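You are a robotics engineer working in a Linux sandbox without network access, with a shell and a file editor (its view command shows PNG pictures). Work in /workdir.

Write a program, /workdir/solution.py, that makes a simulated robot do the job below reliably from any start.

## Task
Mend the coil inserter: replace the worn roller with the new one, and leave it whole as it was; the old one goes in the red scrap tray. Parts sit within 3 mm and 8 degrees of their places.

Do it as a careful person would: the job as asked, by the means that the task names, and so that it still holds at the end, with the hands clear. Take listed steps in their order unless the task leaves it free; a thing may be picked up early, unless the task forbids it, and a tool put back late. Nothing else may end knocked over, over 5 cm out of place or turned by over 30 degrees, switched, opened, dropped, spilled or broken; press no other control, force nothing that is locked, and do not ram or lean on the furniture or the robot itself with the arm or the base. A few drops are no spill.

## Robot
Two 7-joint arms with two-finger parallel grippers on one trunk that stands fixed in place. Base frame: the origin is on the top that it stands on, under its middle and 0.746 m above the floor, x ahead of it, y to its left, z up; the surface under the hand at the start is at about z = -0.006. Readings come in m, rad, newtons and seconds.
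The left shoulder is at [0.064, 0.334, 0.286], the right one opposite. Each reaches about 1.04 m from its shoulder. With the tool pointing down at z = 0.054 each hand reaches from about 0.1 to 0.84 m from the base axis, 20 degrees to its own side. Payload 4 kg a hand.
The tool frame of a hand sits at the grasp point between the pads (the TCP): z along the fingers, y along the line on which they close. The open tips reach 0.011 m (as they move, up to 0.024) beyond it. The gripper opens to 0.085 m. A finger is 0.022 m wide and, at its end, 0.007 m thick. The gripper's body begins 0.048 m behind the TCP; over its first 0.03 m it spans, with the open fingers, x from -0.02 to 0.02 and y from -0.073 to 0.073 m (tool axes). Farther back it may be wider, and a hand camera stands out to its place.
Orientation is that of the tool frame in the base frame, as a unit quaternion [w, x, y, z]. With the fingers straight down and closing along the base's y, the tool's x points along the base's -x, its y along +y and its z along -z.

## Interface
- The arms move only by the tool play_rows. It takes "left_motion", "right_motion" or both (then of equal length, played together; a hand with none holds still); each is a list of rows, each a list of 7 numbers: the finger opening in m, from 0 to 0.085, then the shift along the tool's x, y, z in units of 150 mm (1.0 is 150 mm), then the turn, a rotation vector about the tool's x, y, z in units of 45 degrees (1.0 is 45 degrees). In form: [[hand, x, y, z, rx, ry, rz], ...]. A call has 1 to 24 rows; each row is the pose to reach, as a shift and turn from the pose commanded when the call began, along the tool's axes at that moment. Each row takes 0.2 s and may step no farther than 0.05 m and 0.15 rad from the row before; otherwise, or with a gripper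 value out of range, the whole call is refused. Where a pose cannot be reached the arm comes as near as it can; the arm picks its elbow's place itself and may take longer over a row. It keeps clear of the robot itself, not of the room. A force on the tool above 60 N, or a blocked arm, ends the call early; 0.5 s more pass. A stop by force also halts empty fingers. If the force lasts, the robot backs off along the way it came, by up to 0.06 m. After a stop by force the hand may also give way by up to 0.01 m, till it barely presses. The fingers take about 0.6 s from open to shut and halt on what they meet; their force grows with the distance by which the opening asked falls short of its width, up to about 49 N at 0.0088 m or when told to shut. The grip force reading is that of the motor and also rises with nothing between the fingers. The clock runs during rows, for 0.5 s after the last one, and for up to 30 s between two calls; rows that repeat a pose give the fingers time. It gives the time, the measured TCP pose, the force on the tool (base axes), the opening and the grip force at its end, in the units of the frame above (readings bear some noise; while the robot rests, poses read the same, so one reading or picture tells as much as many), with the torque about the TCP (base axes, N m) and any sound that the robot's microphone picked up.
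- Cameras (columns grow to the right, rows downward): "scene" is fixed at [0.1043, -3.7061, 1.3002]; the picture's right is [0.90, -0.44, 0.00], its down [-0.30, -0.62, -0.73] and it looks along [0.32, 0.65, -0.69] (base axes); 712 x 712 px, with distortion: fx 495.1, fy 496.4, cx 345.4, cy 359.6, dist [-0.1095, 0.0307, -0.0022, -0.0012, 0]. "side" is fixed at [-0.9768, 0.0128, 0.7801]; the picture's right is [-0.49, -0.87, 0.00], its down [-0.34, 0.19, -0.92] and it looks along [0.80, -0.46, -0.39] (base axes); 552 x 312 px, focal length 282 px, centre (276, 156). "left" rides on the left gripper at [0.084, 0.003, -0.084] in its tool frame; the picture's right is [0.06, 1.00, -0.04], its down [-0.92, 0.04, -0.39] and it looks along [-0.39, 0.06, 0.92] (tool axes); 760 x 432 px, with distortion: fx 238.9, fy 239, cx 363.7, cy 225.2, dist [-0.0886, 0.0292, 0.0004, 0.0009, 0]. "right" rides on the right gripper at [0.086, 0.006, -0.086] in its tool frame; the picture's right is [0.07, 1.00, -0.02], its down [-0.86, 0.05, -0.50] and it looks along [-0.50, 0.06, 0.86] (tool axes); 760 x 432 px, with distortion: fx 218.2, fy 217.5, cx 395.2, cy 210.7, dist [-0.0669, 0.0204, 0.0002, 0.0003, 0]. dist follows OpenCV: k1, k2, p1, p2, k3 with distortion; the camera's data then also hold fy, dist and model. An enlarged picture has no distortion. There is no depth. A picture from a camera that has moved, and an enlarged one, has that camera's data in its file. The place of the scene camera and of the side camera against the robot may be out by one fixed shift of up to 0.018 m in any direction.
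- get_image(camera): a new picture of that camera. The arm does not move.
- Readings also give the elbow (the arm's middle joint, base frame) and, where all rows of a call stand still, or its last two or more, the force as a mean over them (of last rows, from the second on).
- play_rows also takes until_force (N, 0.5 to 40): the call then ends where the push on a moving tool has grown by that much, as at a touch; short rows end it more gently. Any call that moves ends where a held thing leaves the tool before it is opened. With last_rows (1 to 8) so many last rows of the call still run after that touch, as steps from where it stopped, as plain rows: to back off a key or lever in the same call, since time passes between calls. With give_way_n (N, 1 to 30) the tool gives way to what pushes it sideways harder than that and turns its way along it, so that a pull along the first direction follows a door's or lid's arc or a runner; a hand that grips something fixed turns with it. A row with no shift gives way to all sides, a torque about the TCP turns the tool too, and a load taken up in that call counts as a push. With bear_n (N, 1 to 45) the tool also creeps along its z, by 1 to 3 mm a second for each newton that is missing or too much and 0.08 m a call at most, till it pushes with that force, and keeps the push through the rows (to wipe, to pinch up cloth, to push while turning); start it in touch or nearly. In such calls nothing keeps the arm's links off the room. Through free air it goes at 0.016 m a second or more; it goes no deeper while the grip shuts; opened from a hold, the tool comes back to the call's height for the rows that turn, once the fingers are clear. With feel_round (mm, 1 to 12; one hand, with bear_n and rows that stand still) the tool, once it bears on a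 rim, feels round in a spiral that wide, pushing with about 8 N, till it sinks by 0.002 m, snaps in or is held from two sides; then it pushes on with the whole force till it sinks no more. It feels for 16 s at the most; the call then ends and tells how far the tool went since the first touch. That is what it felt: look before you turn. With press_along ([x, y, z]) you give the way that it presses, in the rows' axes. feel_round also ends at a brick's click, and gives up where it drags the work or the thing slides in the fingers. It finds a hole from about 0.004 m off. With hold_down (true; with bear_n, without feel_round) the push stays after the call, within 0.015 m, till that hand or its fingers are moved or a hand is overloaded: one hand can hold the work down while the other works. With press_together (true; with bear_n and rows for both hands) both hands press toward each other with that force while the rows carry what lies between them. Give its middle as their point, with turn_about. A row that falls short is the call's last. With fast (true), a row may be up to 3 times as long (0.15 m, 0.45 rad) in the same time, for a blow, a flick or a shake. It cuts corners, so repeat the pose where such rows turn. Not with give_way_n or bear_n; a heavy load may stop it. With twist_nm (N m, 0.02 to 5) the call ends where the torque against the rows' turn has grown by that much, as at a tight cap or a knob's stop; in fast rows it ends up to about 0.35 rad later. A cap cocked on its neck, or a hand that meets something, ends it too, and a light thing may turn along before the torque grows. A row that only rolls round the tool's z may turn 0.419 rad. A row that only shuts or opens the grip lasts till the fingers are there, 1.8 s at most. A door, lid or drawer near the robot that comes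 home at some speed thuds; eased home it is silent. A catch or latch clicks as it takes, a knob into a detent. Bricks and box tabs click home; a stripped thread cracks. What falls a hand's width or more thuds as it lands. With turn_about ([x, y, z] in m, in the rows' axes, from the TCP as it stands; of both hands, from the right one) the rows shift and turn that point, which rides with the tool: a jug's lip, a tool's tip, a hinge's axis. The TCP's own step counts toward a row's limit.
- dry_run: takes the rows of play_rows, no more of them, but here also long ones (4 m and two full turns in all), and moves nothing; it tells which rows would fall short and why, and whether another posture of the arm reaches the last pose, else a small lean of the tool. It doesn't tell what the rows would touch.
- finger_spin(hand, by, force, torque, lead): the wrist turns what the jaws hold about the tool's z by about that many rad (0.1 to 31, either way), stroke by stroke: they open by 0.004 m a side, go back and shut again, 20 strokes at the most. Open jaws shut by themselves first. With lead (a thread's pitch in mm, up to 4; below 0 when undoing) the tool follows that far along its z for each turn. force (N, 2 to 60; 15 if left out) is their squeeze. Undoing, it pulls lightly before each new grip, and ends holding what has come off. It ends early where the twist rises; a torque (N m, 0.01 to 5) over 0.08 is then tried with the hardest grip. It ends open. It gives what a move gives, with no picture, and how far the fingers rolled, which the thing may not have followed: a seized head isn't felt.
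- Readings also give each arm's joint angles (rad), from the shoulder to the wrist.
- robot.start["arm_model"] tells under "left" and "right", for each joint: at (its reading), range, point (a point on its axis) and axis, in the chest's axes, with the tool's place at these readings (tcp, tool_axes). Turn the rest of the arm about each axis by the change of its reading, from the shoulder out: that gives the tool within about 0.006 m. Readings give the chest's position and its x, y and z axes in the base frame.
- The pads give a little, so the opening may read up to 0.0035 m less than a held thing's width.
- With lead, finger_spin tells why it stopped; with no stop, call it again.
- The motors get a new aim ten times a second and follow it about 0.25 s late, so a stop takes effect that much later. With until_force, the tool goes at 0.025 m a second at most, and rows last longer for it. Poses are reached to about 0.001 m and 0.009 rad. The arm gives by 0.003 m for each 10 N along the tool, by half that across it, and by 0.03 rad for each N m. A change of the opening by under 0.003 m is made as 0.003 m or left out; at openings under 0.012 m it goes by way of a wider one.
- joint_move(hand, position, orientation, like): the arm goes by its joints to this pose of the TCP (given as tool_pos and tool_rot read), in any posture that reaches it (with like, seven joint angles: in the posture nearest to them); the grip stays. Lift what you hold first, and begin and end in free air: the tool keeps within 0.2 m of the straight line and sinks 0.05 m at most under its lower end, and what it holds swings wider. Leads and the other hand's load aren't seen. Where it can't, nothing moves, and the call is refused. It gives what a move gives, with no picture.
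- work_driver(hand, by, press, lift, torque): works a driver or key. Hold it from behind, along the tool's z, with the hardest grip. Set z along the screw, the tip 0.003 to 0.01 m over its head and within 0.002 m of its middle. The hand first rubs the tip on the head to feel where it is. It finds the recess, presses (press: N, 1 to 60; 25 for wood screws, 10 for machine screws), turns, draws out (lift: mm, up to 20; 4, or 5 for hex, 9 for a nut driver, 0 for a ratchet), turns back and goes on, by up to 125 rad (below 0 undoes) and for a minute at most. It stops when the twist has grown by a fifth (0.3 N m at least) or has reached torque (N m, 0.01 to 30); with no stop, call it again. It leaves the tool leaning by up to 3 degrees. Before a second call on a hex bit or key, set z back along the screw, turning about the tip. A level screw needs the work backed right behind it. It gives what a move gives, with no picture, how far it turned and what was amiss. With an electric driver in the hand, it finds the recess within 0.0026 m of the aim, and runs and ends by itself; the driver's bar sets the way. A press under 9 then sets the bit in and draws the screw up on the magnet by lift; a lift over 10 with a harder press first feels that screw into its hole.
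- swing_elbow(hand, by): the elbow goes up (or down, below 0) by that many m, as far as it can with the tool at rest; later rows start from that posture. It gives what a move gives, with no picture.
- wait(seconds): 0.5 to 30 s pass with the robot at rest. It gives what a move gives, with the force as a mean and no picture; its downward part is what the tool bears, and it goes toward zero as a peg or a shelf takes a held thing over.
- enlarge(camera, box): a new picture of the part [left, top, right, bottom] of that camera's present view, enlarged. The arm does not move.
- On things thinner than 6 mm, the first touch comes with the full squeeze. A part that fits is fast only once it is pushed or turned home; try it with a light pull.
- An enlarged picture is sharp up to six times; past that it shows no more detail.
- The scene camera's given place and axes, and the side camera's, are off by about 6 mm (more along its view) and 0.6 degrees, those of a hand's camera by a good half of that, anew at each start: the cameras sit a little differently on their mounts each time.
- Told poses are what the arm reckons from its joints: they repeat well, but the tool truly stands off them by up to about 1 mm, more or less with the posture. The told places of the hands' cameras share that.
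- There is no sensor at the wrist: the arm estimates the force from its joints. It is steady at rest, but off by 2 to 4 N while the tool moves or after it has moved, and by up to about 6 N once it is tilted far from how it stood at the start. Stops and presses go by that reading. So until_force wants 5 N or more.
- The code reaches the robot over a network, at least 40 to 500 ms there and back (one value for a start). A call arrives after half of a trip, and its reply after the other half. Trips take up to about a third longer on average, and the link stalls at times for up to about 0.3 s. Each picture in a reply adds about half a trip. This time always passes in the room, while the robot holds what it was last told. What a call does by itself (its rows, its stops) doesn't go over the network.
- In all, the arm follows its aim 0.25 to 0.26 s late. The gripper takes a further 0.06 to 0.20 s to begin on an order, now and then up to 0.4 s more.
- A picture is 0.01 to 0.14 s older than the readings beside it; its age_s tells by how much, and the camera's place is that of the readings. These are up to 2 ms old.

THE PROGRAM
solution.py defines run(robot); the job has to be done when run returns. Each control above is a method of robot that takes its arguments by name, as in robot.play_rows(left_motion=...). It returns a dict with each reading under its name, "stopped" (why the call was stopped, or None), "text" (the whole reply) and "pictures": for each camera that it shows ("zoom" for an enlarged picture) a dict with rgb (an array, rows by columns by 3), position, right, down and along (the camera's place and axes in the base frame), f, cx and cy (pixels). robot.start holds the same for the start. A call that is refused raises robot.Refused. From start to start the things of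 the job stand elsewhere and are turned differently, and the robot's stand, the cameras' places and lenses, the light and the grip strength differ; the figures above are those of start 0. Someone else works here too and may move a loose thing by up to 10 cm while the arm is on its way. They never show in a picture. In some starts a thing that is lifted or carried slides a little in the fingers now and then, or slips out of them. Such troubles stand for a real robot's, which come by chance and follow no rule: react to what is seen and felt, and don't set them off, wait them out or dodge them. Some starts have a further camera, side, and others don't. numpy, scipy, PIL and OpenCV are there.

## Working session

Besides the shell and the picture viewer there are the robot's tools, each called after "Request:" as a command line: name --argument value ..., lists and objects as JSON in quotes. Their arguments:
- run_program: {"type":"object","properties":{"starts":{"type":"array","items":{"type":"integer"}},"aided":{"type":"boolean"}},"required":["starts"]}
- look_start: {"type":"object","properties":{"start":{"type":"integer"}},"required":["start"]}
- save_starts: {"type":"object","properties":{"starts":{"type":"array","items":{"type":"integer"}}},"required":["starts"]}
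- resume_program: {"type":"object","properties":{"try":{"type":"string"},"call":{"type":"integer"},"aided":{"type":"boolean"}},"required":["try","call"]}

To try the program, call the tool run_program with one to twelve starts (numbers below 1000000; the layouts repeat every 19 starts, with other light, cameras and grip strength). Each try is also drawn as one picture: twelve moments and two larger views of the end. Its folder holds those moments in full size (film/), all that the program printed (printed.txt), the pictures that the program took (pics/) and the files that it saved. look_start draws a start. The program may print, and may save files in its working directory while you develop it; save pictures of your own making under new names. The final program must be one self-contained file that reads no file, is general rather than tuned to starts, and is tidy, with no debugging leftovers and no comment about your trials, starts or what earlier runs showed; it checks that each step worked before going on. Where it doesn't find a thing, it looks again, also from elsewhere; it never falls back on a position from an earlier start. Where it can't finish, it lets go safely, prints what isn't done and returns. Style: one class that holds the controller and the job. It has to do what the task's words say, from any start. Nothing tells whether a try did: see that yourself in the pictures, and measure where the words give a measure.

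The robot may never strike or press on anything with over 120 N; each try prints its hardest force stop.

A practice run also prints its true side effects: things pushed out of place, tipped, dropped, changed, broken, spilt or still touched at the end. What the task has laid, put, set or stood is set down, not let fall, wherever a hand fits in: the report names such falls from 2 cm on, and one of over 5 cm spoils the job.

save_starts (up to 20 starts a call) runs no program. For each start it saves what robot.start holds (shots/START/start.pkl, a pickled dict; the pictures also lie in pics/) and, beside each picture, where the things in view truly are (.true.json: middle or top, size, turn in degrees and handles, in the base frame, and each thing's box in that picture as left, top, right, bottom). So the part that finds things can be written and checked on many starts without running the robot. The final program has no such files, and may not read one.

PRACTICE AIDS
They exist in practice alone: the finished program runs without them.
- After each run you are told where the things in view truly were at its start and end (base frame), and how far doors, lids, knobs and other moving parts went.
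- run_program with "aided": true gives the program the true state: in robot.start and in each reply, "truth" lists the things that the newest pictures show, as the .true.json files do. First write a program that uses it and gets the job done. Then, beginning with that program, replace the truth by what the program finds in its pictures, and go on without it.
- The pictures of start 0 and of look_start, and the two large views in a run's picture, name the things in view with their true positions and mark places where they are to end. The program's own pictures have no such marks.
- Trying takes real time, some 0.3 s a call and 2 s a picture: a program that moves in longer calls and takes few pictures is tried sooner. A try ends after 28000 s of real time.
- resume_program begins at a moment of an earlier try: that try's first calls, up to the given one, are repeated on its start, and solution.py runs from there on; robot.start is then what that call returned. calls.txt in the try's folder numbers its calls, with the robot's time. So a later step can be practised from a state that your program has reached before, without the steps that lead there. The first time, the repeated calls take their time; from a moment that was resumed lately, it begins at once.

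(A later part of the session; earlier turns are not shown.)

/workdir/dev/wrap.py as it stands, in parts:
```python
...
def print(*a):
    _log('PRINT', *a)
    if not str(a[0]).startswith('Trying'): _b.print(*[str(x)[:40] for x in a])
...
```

View /workdir/pics/v1.png

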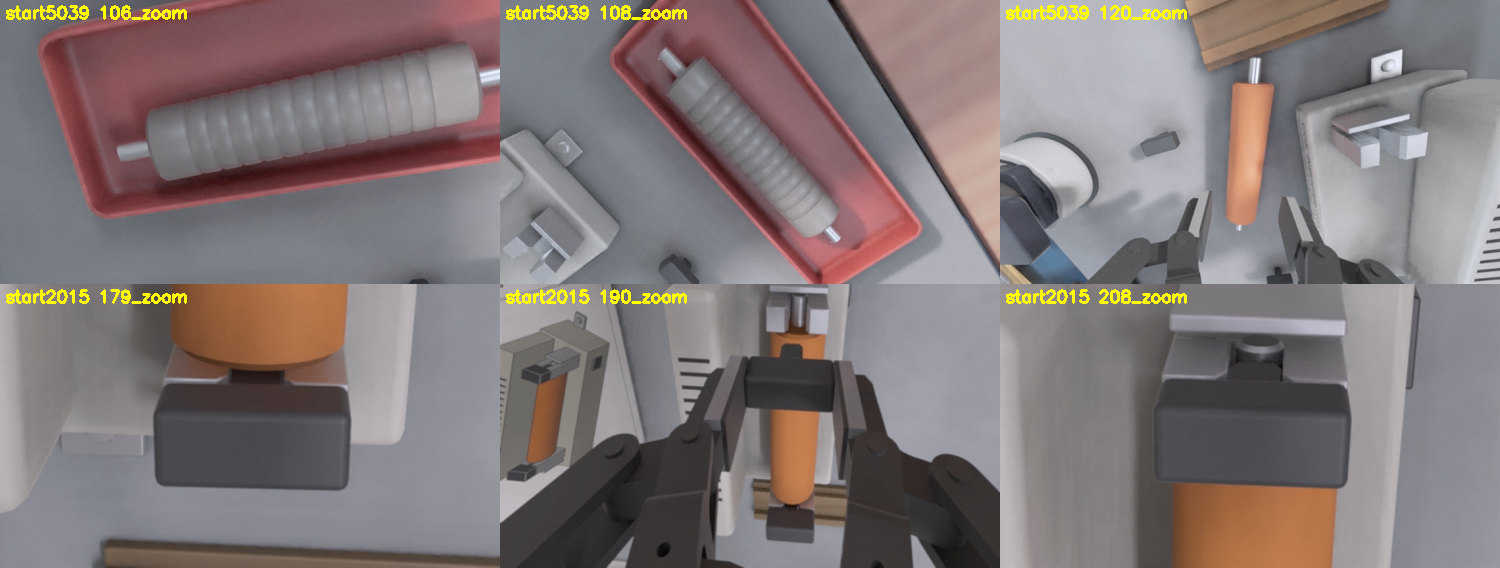

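Request:
run_program --starts '[13103,14111,15119,16127,17135,18143,19151,190012,380015,570018,760010,950013]'

```text
start 13103: the program ran to its end; ended at 336 s after 188 calls; force stops 0; side effects: none; picture: runs/040_start13103/film.png
truly, at the start (base frame, m): new roller middle [0.345, 0.143, 0.017], turned 163.0 degrees; bearing clip middle [0.339, -0.058, 0.082], turned -89.0 degrees; bearing clip middle [0.342, -0.22, 0.082], turned -89.0 degrees; worn roller middle [0.34, -0.139, 0.063], turned -89.0 degrees; scrap tray top [0.328, -0.379, 0.004], turned -96.0 degrees; roller leaflet middle [0.588, -0.062, 0.136], turned -90.0 degrees; red scrap tray middle [0.328, -0.379, 0.014], turned -96.0 degrees; green binding disc middle [0.359, 0.237, 0.019], turned 1.0 degrees; red binding disc middle [0.321, 0.236, 0.019], turned 1.0 degrees; disc binding leaflet middle [0.593, 0.406, 0.136], turned -89.0 degrees; blue binding disc middle [0.284, 0.235, 0.019], turned 1.0 degrees; banded greyboard pack middle [0.58, -0.633, 0.025], turned -67.0 degrees; banded greyboard pack middle [0.578, -0.629, 0.008], turned -64.0 degrees; yellow binding disc middle [0.247, 0.235, 0.019], turned 1.0 degrees
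truly, at the end (base frame, m): new roller middle [0.341, -0.139, 0.063], turned 91.0 degrees; bearing clip middle [0.339, -0.058, 0.082], turned -89.0 degrees; bearing clip middle [0.342, -0.22, 0.082], turned -89.0 degrees; worn roller middle [0.326, -0.382, 0.021], turned 174.0 degrees; scrap tray top [0.328, -0.379, 0.004], turned -96.0 degrees; punched pocket notebook middle [0.297, 0.566, 0.049], turned 1.0 degrees; red scrap tray middle [0.328, -0.379, 0.014], turned -96.0 degrees
Trying again: something is in the way of the new roller
Trying again: the new roller is not where it was
The new roller is in, both clips are home and the worn roller is in the tray.

start 14111: the program ran to its end; ended at 262 s after 179 calls; force stops 0; side effects: none; picture: runs/040_start14111/film.png
truly, at the start (base frame, m): new roller middle [0.252, 0.069, 0.015], turned -163.0 degrees; bearing clip middle [0.311, 0.033, 0.083], turned -76.0 degrees; bearing clip middle [0.351, -0.133, 0.083], turned -76.0 degrees; worn roller middle [0.331, -0.05, 0.063], turned -76.0 degrees; scrap tray top [0.332, -0.297, 0.001], turned -91.0 degrees; red scrap tray middle [0.332, -0.297, 0.01], turned -91.0 degrees; roller leaflet middle [0.579, -0.091, 0.129], turned -79.0 degrees; banded greyboard pack middle [0.63, -0.478, 0.024], turned -64.0 degrees; banded greyboard pack middle [0.628, -0.475, 0.006], turned -60.0 degrees; green binding disc middle [0.276, 0.323, 0.018], turned 14.0 degrees; red binding disc middle [0.234, 0.313, 0.018], turned 14.0 degrees; blue binding disc middle [0.192, 0.302, 0.018], turned 14.0 degrees
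truly, at the end (base frame, m): new roller middle [0.331, -0.05, 0.063], turned -76.0 degrees; bearing clip middle [0.311, 0.033, 0.083], turned -76.0 degrees; bearing clip middle [0.351, -0.133, 0.083], turned -75.0 degrees; worn roller middle [0.335, -0.294, 0.018], turned -1.0 degrees; scrap tray top [0.332, -0.297, 0.001], turned -91.0 degrees; punched pocket notebook middle [0.135, 0.628, 0.053], turned 14.0 degrees; disc binding leaflet middle [0.459, 0.537, 0.129], turned -76.0 degrees; blue binding disc middle [0.192, 0.302, 0.018], turned 14.0 degrees; yellow binding disc middle [0.15, 0.292, 0.018], turned 14.0 degrees; green binding disc middle [0.276, 0.323, 0.018], turned 14.0 degrees
Trying again: something is in the way of the new roller
The new roller is in, both clips are home and the worn roller is in the tray.

start 15119: the program ran to its end; ended at 297 s after 176 calls; force stops 0; side effects: none; picture: runs/040_start15119/film.png
truly, at the start (base frame, m): new roller middle [0.18, 0.016, 0.017], turned -67.0 degrees; bearing clip middle [0.289, 0.028, 0.086], turned -85.0 degrees; bearing clip middle [0.304, -0.144, 0.086], turned -85.0 degrees; worn roller middle [0.297, -0.058, 0.066], turned -85.0 degrees; scrap tray top [0.256, -0.239, 0.003], turned -99.0 degrees; roller leaflet middle [0.55, -0.085, 0.142], turned -84.0 degrees; banded greyboard pack middle [0.564, -0.472, 0.026], turned -103.0 degrees; banded greyboard pack middle [0.564, -0.468, 0.008], turned -100.0 degrees; red scrap tray middle [0.256, -0.239, 0.012], turned -99.0 degrees; green binding disc middle [0.296, 0.318, 0.019], turned 5.0 degrees; red binding disc middle [0.256, 0.314, 0.019], turned 5.0 degrees; blue binding disc middle [0.215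, 0.312, 0.019], turned 5.0 degrees
truly, at the end (base frame, m): new roller middle [0.297, -0.059, 0.066], turned -85.0 degrees; bearing clip middle [0.289, 0.028, 0.086], turned -85.0 degrees; bearing clip middle [0.304, -0.144, 0.086], turned -85.0 degrees; worn roller middle [0.257, -0.243, 0.02], turned -9.0 degrees; scrap tray top [0.256, -0.24, 0.003], turned -99.0 degrees; punched pocket notebook middle [0.207, 0.642, 0.052], turned 5.0 degrees; yellow binding disc middle [0.174, 0.309, 0.019], turned 5.0 degrees; blue binding disc middle [0.215, 0.312, 0.019], turned 5.0 degrees; red binding disc middle [0.256, 0.314, 0.019], turned 5.0 degrees; green binding disc middle [0.296, 0.318, 0.019], turned 5.0 degrees
The new roller is in, both clips are home and the worn roller is in the tray.

start 16127: the program ran to its end; ended at 269 s after 173 calls; force stops 0; side effects: none; picture: runs/040_start16127/film.png
truly, at the start (base frame, m): new roller middle [0.231, -0.288, 0.014], turned -71.0 degrees; bearing clip middle [0.315, -0.164, 0.083], turned -87.0 degrees; bearing clip middle [0.325, -0.336, 0.083], turned -87.0 degrees; worn roller middle [0.32, -0.25, 0.063], turned -87.0 degrees; scrap tray top [0.268, -0.452, 0.0], turned -88.0 degrees; roller leaflet middle [0.546, -0.291, 0.121], turned -85.0 degrees; red scrap tray middle [0.268, -0.452, 0.01], turned -88.0 degrees; green binding disc middle [0.333, 0.126, 0.017], turned 3.0 degrees; banded greyboard pack middle [0.571, -0.725, 0.021], turned -99.0 degrees; window handle middle [0.724, -0.102, 0.732], turned to 0.0 degrees (shut 0.0, open 90.0); red binding disc middle [0.29, 0.124, 0.017], turned 3.0 degrees; banded greyboard pack middle [0.572, -0.721, 0.004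], turned -95.0 degrees
truly, at the end (base frame, m): new roller middle [0.319, -0.25, 0.063], turned -87.0 degrees; bearing clip middle [0.315, -0.164, 0.083], turned -86.0 degrees; bearing clip middle [0.325, -0.336, 0.083], turned -87.0 degrees; worn roller middle [0.268, -0.453, 0.018], turned -178.0 degrees; scrap tray top [0.268, -0.452, 0.0], turned -88.0 degrees; punched pocket notebook middle [0.25, 0.452, 0.052], turned 3.0 degrees; red scrap tray middle [0.268, -0.452, 0.01], turned -88.0 degrees
truly, parts that move: window handle turns from 0 (shut) to 90 (open) degrees: 0 at the start, 0 to 0 on the way, 0 at the end
The new roller is in, both clips are home and the worn roller is in the tray.

start 17135: the program ran to its end; ended at 331 s after 194 calls; force stops 0; side effects: none; picture: runs/040_start17135/film.png
truly, at the start (base frame, m): new roller middle [0.236, -0.04, 0.013], turned -128.0 degrees; bearing clip middle [0.365, -0.016, 0.076], turned -95.0 degrees; bearing clip middle [0.349, -0.174, 0.076], turned -95.0 degrees; worn roller middle [0.357, -0.095, 0.057], turned -95.0 degrees; scrap tray top [0.34, -0.278, 0.0], turned -127.0 degrees; red scrap tray middle [0.34, -0.278, 0.009], turned -127.0 degrees; roller leaflet middle [0.589, -0.123, 0.123], turned -97.0 degrees; green binding disc middle [0.423, 0.276, 0.016], turned -5.0 degrees; red binding disc middle [0.382, 0.279, 0.016], turned -5.0 degrees; blue binding disc middle [0.341, 0.283, 0.016], turned -5.0 degrees
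truly, at the end (base frame, m): new roller middle [0.357, -0.096, 0.057], turned -96.0 degrees; bearing clip middle [0.365, -0.016, 0.076], turned -96.0 degrees; bearing clip middle [0.349, -0.174, 0.076], turned -95.0 degrees; worn roller middle [0.341, -0.278, 0.016], turned -37.0 degrees; scrap tray top [0.34, -0.278, 0.0], turned -127.0 degrees; punched pocket notebook middle [0.393, 0.609, 0.049], turned -5.0 degrees
Trying again: the new roller is not where it was
The new roller is in, both clips are home and the worn roller is in the tray.

start 18143: the program ran to its end; ended at 284 s after 171 calls; force stops 0; side effects: none; picture: runs/040_start18143/film.png
truly, at the start (base frame, m): new roller middle [0.288, 0.157, 0.015], turned -153.0 degrees; bearing clip middle [0.331, -0.012, 0.079], turned -81.0 degrees; bearing clip middle [0.355, -0.17, 0.079], turned -81.0 degrees; worn roller middle [0.343, -0.091, 0.06], turned -81.0 degrees; scrap tray top [0.307, -0.344, 0.002], turned -85.0 degrees; red scrap tray middle [0.307, -0.344, 0.013], turned -85.0 degrees; roller leaflet middle [0.586, -0.053, 0.131], turned -81.0 degrees; banded greyboard pack middle [0.611, -0.55, 0.027], turned -44.0 degrees; banded greyboard pack middle [0.608, -0.548, 0.008], turned -40.0 degrees; green binding disc middle [0.32, 0.284, 0.02], turned 9.0 degrees; red binding disc middle [0.278, 0.278, 0.02], turned 9.0 degrees
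truly, at the end (base frame, m): new roller middle [0.344, -0.09, 0.06], turned -81.0 degrees; bearing clip middle [0.331, -0.012, 0.079], turned -81.0 degrees; bearing clip middle [0.355, -0.17, 0.079], turned -81.0 degrees; worn roller middle [0.307, -0.345, 0.019], turned 5.0 degrees; scrap tray top [0.307, -0.344, 0.002], turned -85.0 degrees
The new roller is in, both clips are home and the worn roller is in the tray.

start 19151: the program ran to its end; ended at 259 s after 163 calls; force stops 0; side effects: none; picture: runs/040_start19151/film.png
truly, at the start (base frame, m): new roller middle [0.148, 0.069, 0.018], turned 39.0 degrees; bearing clip middle [0.242, 0.003, 0.076], turned -51.0 degrees; bearing clip middle [0.341, -0.12, 0.076], turned -51.0 degrees; worn roller middle [0.291, -0.058, 0.057], turned -51.0 degrees; scrap tray top [0.413, -0.184, 0.0], turned -52.0 degrees; roller leaflet middle [0.494, 0.095, 0.128], turned -49.0 degrees; red scrap tray middle [0.413, -0.184, 0.01], turned -52.0 degrees; banded greyboard pack middle [0.76, -0.337, 0.022], turned -59.0 degrees; banded greyboard pack middle [0.758, -0.333, 0.004], turned -56.0 degrees; window handle middle [0.532, 0.296, 0.732], turned to 0.0 degrees (shut 0.0, open 90.0)
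truly, at the end (base frame, m): new roller middle [0.292, -0.058, 0.057], turned -51.0 degrees; bearing clip middle [0.242, 0.003, 0.076], turned -51.0 degrees; bearing clip middle [0.341, -0.12, 0.076], turned -51.0 degrees; worn roller middle [0.411, -0.182, 0.016], turned 38.0 degrees; scrap tray top [0.413, -0.184, 0.0], turned -52.0 degrees; roller leaflet middle [0.494, 0.095, 0.128], turned -49.0 degrees; green binding disc middle [0.077, 0.251, 0.015], turned 39.0 degrees; disc binding leaflet middle [0.156, 0.526, 0.128], turned -51.0 degrees; red binding disc middle [0.047, 0.226, 0.015], turned 39.0 degrees; blue binding disc middle [0.016, 0.201, 0.015], turned 39.0 degrees; window handle middle [0.532, 0.296, 0.732], turned to 0.0 degrees (shut 0.0, open 90.0)
truly, parts that move: window handle turns from 0 (shut) to 90 (open) degrees: 0 at the start, 0 to 0 on the way, 0 at the end
The new roller is in, both clips are home and the worn roller is in the tray.

start 190012: the program ran to its end; ended at 282 s after 173 calls; force stops 0; side effects: none; picture: runs/040_start190012/film.png
truly, at the start (base frame, m): new roller middle [0.345, 0.143, 0.017], turned 163.0 degrees; bearing clip middle [0.339, -0.058, 0.082], turned -89.0 degrees; bearing clip middle [0.342, -0.22, 0.082], turned -89.0 degrees; worn roller middle [0.34, -0.139, 0.063], turned -89.0 degrees; scrap tray top [0.328, -0.379, 0.004], turned -96.0 degrees; roller leaflet middle [0.588, -0.062, 0.136], turned -90.0 degrees; banded greyboard pack middle [0.58, -0.633, 0.025], turned -67.0 degrees; red scrap tray middle [0.328, -0.379, 0.014], turned -96.0 degrees; banded greyboard pack middle [0.578, -0.629, 0.008], turned -64.0 degrees; green binding disc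 middle [0.359, 0.237, 0.019], turned 1.0 degrees; red binding disc middle [0.321, 0.236, 0.019], turned 1.0 degrees
truly, at the end (base frame, m): new roller middle [0.34, -0.14, 0.063], turned 91.0 degrees; bearing clip middle [0.339, -0.058, 0.082], turned -89.0 degrees; bearing clip middle [0.342, -0.22, 0.082], turned -89.0 degrees; worn roller middle [0.327, -0.383, 0.021], turned 174.0 degrees; scrap tray top [0.328, -0.379, 0.004], turned -96.0 degrees; punched pocket notebook middle [0.297, 0.566, 0.049], turned 1.0 degrees; red scrap tray middle [0.328, -0.379, 0.014], turned -96.0 degrees
The new roller is in, both clips are home and the worn roller is in the tray.

start 380015: the program ran to its end; ended at 300 s after 178 calls; force stops 0; side effects: none; picture: runs/040_start380015/film.png
truly, at the start (base frame, m): new roller middle [0.231, -0.288, 0.014], turned -71.0 degrees; bearing clip middle [0.315, -0.164, 0.083], turned -87.0 degrees; bearing clip middle [0.325, -0.336, 0.083], turned -87.0 degrees; worn roller middle [0.32, -0.25, 0.063], turned -87.0 degrees; scrap tray top [0.268, -0.452, 0.0], turned -88.0 degrees; roller leaflet middle [0.546, -0.291, 0.121], turned -85.0 degrees; red scrap tray middle [0.268, -0.452, 0.01], turned -88.0 degrees; banded greyboard pack middle [0.571, -0.725, 0.021], turned -99.0 degrees; green binding disc middle [0.333, 0.126, 0.017], turned 3.0 degrees; banded greyboard pack middle [0.572, -0.721, 0.004], turned -95.0 degrees; red binding disc middle [0.29, 0.124, 0.017], turned 3.0 degrees; blue binding disc middle [0.247, 0.122, 0.017], turned 3.0 degrees
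truly, at the end (base frame, m): new roller middle [0.32, -0.251, 0.063], turned -87.0 degrees; bearing clip middle [0.315, -0.164, 0.083], turned -87.0 degrees; bearing clip middle [0.325, -0.336, 0.083], turned -87.0 degrees; worn roller middle [0.267, -0.452, 0.018], turned -178.0 degrees; scrap tray top [0.268, -0.452, 0.0], turned -88.0 degrees; punched pocket notebook middle [0.25, 0.452, 0.052], turned 3.0 degrees; red scrap tray middle [0.268, -0.452, 0.01], turned -88.0 degrees
The new roller is in, both clips are home and the worn roller is in the tray.

start 570018: the program ran to its end; ended at 285 s after 170 calls; force stops 0; side effects: none; picture: runs/040_start570018/film.png
truly, at the start (base frame, m): new roller middle [0.148, 0.069, 0.018], turned 39.0 degrees; bearing clip middle [0.242, 0.003, 0.076], turned -51.0 degrees; bearing clip middle [0.341, -0.12, 0.076], turned -51.0 degrees; worn roller middle [0.291, -0.058, 0.057], turned -51.0 degrees; scrap tray top [0.413, -0.184, 0.0], turned -52.0 degrees; roller leaflet middle [0.494, 0.095, 0.128], turned -49.0 degrees; red scrap tray middle [0.413, -0.184, 0.01], turned -52.0 degrees; banded greyboard pack middle [0.76, -0.337, 0.022], turned -59.0 degrees; banded greyboard pack middle [0.758, -0.333, 0.004], turned -56.0 degrees
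truly, at the end (base frame, m): new roller middle [0.291, -0.058, 0.057], turned 129.0 degrees; bearing clip middle [0.242, 0.003, 0.076], turned -51.0 degrees; bearing clip middle [0.341, -0.12, 0.076], turned -51.0 degrees; worn roller middle [0.415, -0.188, 0.016], turned 38.0 degrees; scrap tray top [0.413, -0.184, 0.0], turned -52.0 degrees; roller leaflet middle [0.494, 0.095, 0.128], turned -49.0 degrees; green binding disc middle [0.077, 0.251, 0.015], turned 39.0 degrees; disc binding leaflet middle [0.156, 0.526, 0.128], turned -51.0 degrees; red binding disc middle [0.047, 0.226, 0.015], turned 39.0 degrees; blue binding disc middle [0.016, 0.201, 0.015], turned 39.0 degrees; window handle middle [0.532, 0.296, 0.732], turned to 0.0 degrees (shut 0.0, open 90.0)
truly, parts that move: window handle turns from 0 (shut) to 90 (open) degrees: 0 at the start, 0 to 0 on the way, 0 at the end
The new roller is in, both clips are home and the worn roller is in the tray.

start 760010: the program ran to its end; ended at 268 s after 179 calls; force stops 0; side effects: none; picture: runs/040_start760010/film.png
truly, at the start (base frame, m): new roller middle [0.151, 0.045, 0.017], turned 40.0 degrees; bearing clip middle [0.245, -0.019, 0.076], turned -50.0 degrees; bearing clip middle [0.348, -0.143, 0.076], turned -50.0 degrees; worn roller middle [0.297, -0.081, 0.057], turned -50.0 degrees; scrap tray top [0.373, -0.256, -0.002], turned -70.0 degrees; roller leaflet middle [0.435, 0.111, 0.129], turned -51.0 degrees; red scrap tray middle [0.373, -0.256, 0.008], turned -70.0 degrees; window handle middle [0.532, 0.278, 0.731], turned to 0.0 degrees (shut 0.0, open 90.0)
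truly, at the end (base frame, m): new roller middle [0.296, -0.081, 0.057], turned -50.0 degrees; bearing clip middle [0.245, -0.019, 0.076], turned -51.0 degrees; bearing clip middle [0.348, -0.143, 0.076], turned -48.0 degrees; worn roller middle [0.373, -0.255, 0.015], turned 21.0 degrees; scrap tray top [0.373, -0.256, -0.002], turned -70.0 degrees; roller leaflet middle [0.435, 0.111, 0.129], turned -51.0 degrees; disc binding leaflet middle [0.152, 0.502, 0.129], turned -50.0 degrees; green binding disc middle [0.079, 0.225, 0.014], turned 40.0 degrees; red binding disc middle [0.048, 0.2, 0.014], turned 40.0 degrees; blue binding disc middle [0.018, 0.174, 0.014], turned 40.0 degrees; window handle middle [0.532, 0.278, 0.731], turned to 0.0 degrees (shut 0.0, open 90.0)
truly, parts that move: window handle turns from 0 (shut) to 90 (open) degrees: 0 at the start, 0 to 0 on the way, 0 at the end
Trying again: the new roller has slipped out of the fingers
The new roller is in, both clips are home and the worn roller is in the tray.

start 950013: the program ran to its end; ended at 278 s after 171 calls; force stops 0; side effects: none; picture: runs/040_start950013/film.png
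truly, at the start (base frame, m): new roller middle [0.252, 0.069, 0.015], turned -163.0 degrees; bearing clip middle [0.311, 0.033, 0.083], turned -76.0 degrees; bearing clip middle [0.351, -0.133, 0.083], turned -76.0 degrees; worn roller middle [0.331, -0.05, 0.063], turned -76.0 degrees; scrap tray top [0.332, -0.297, 0.001], turned -91.0 degrees; roller leaflet middle [0.579, -0.091, 0.129], turned -79.0 degrees; red scrap tray middle [0.332, -0.297, 0.01], turned -91.0 degrees; banded greyboard pack middle [0.63, -0.478, 0.024], turned -64.0 degrees; banded greyboard pack middle [0.628, -0.475, 0.006], turned -60.0 degrees; green binding disc middle [0.276, 0.323, 0.018], turned 14.0 degrees; red binding disc middle [0.234, 0.313, 0.018], turned 14.0 degrees; blue binding disc middle [0.192, 0.302, 0.018], turned 14.0 degrees
truly, at the end (base frame, m): new roller middle [0.332, -0.05, 0.063], turned -76.0 degrees; bearing clip middle [0.311, 0.033, 0.083], turned -76.0 degrees; bearing clip middle [0.351, -0.133, 0.083], turned -77.0 degrees; worn roller middle [0.333, -0.3, 0.018], turned -1.0 degrees; scrap tray top [0.332, -0.297, 0.001], turned -91.0 degrees; disc binding leaflet middle [0.459, 0.537, 0.129], turned -76.0 degrees; yellow binding disc middle [0.15, 0.292, 0.018], turned 14.0 degrees; green binding disc middle [0.276, 0.323, 0.018], turned 14.0 degrees
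The new roller is in, both clips are home and the worn roller is in the tray.
```

```bash
cd /workdir && cmp solution.py dev/main_v9.py && echo "identical to tested version" && python3 -c "import ast;t=ast.parse(open('solution.py').read());print('classes:',[n.name for n in t.body if isinstance(n,ast.ClassDef)]);print('has run:',any(isinstance(n,ast.FunctionDef) and n.name=='run' for n in t.body))" && wc -l solution.py && (grep -nE "open\(|pickle|truth|imwrite|\.save\(" solution.py || echo "no file access or truth use")
```

```text
identical to tested version
classes: ['RollerChange']
has run: True
1702 solution.py
no file access or truth use
```

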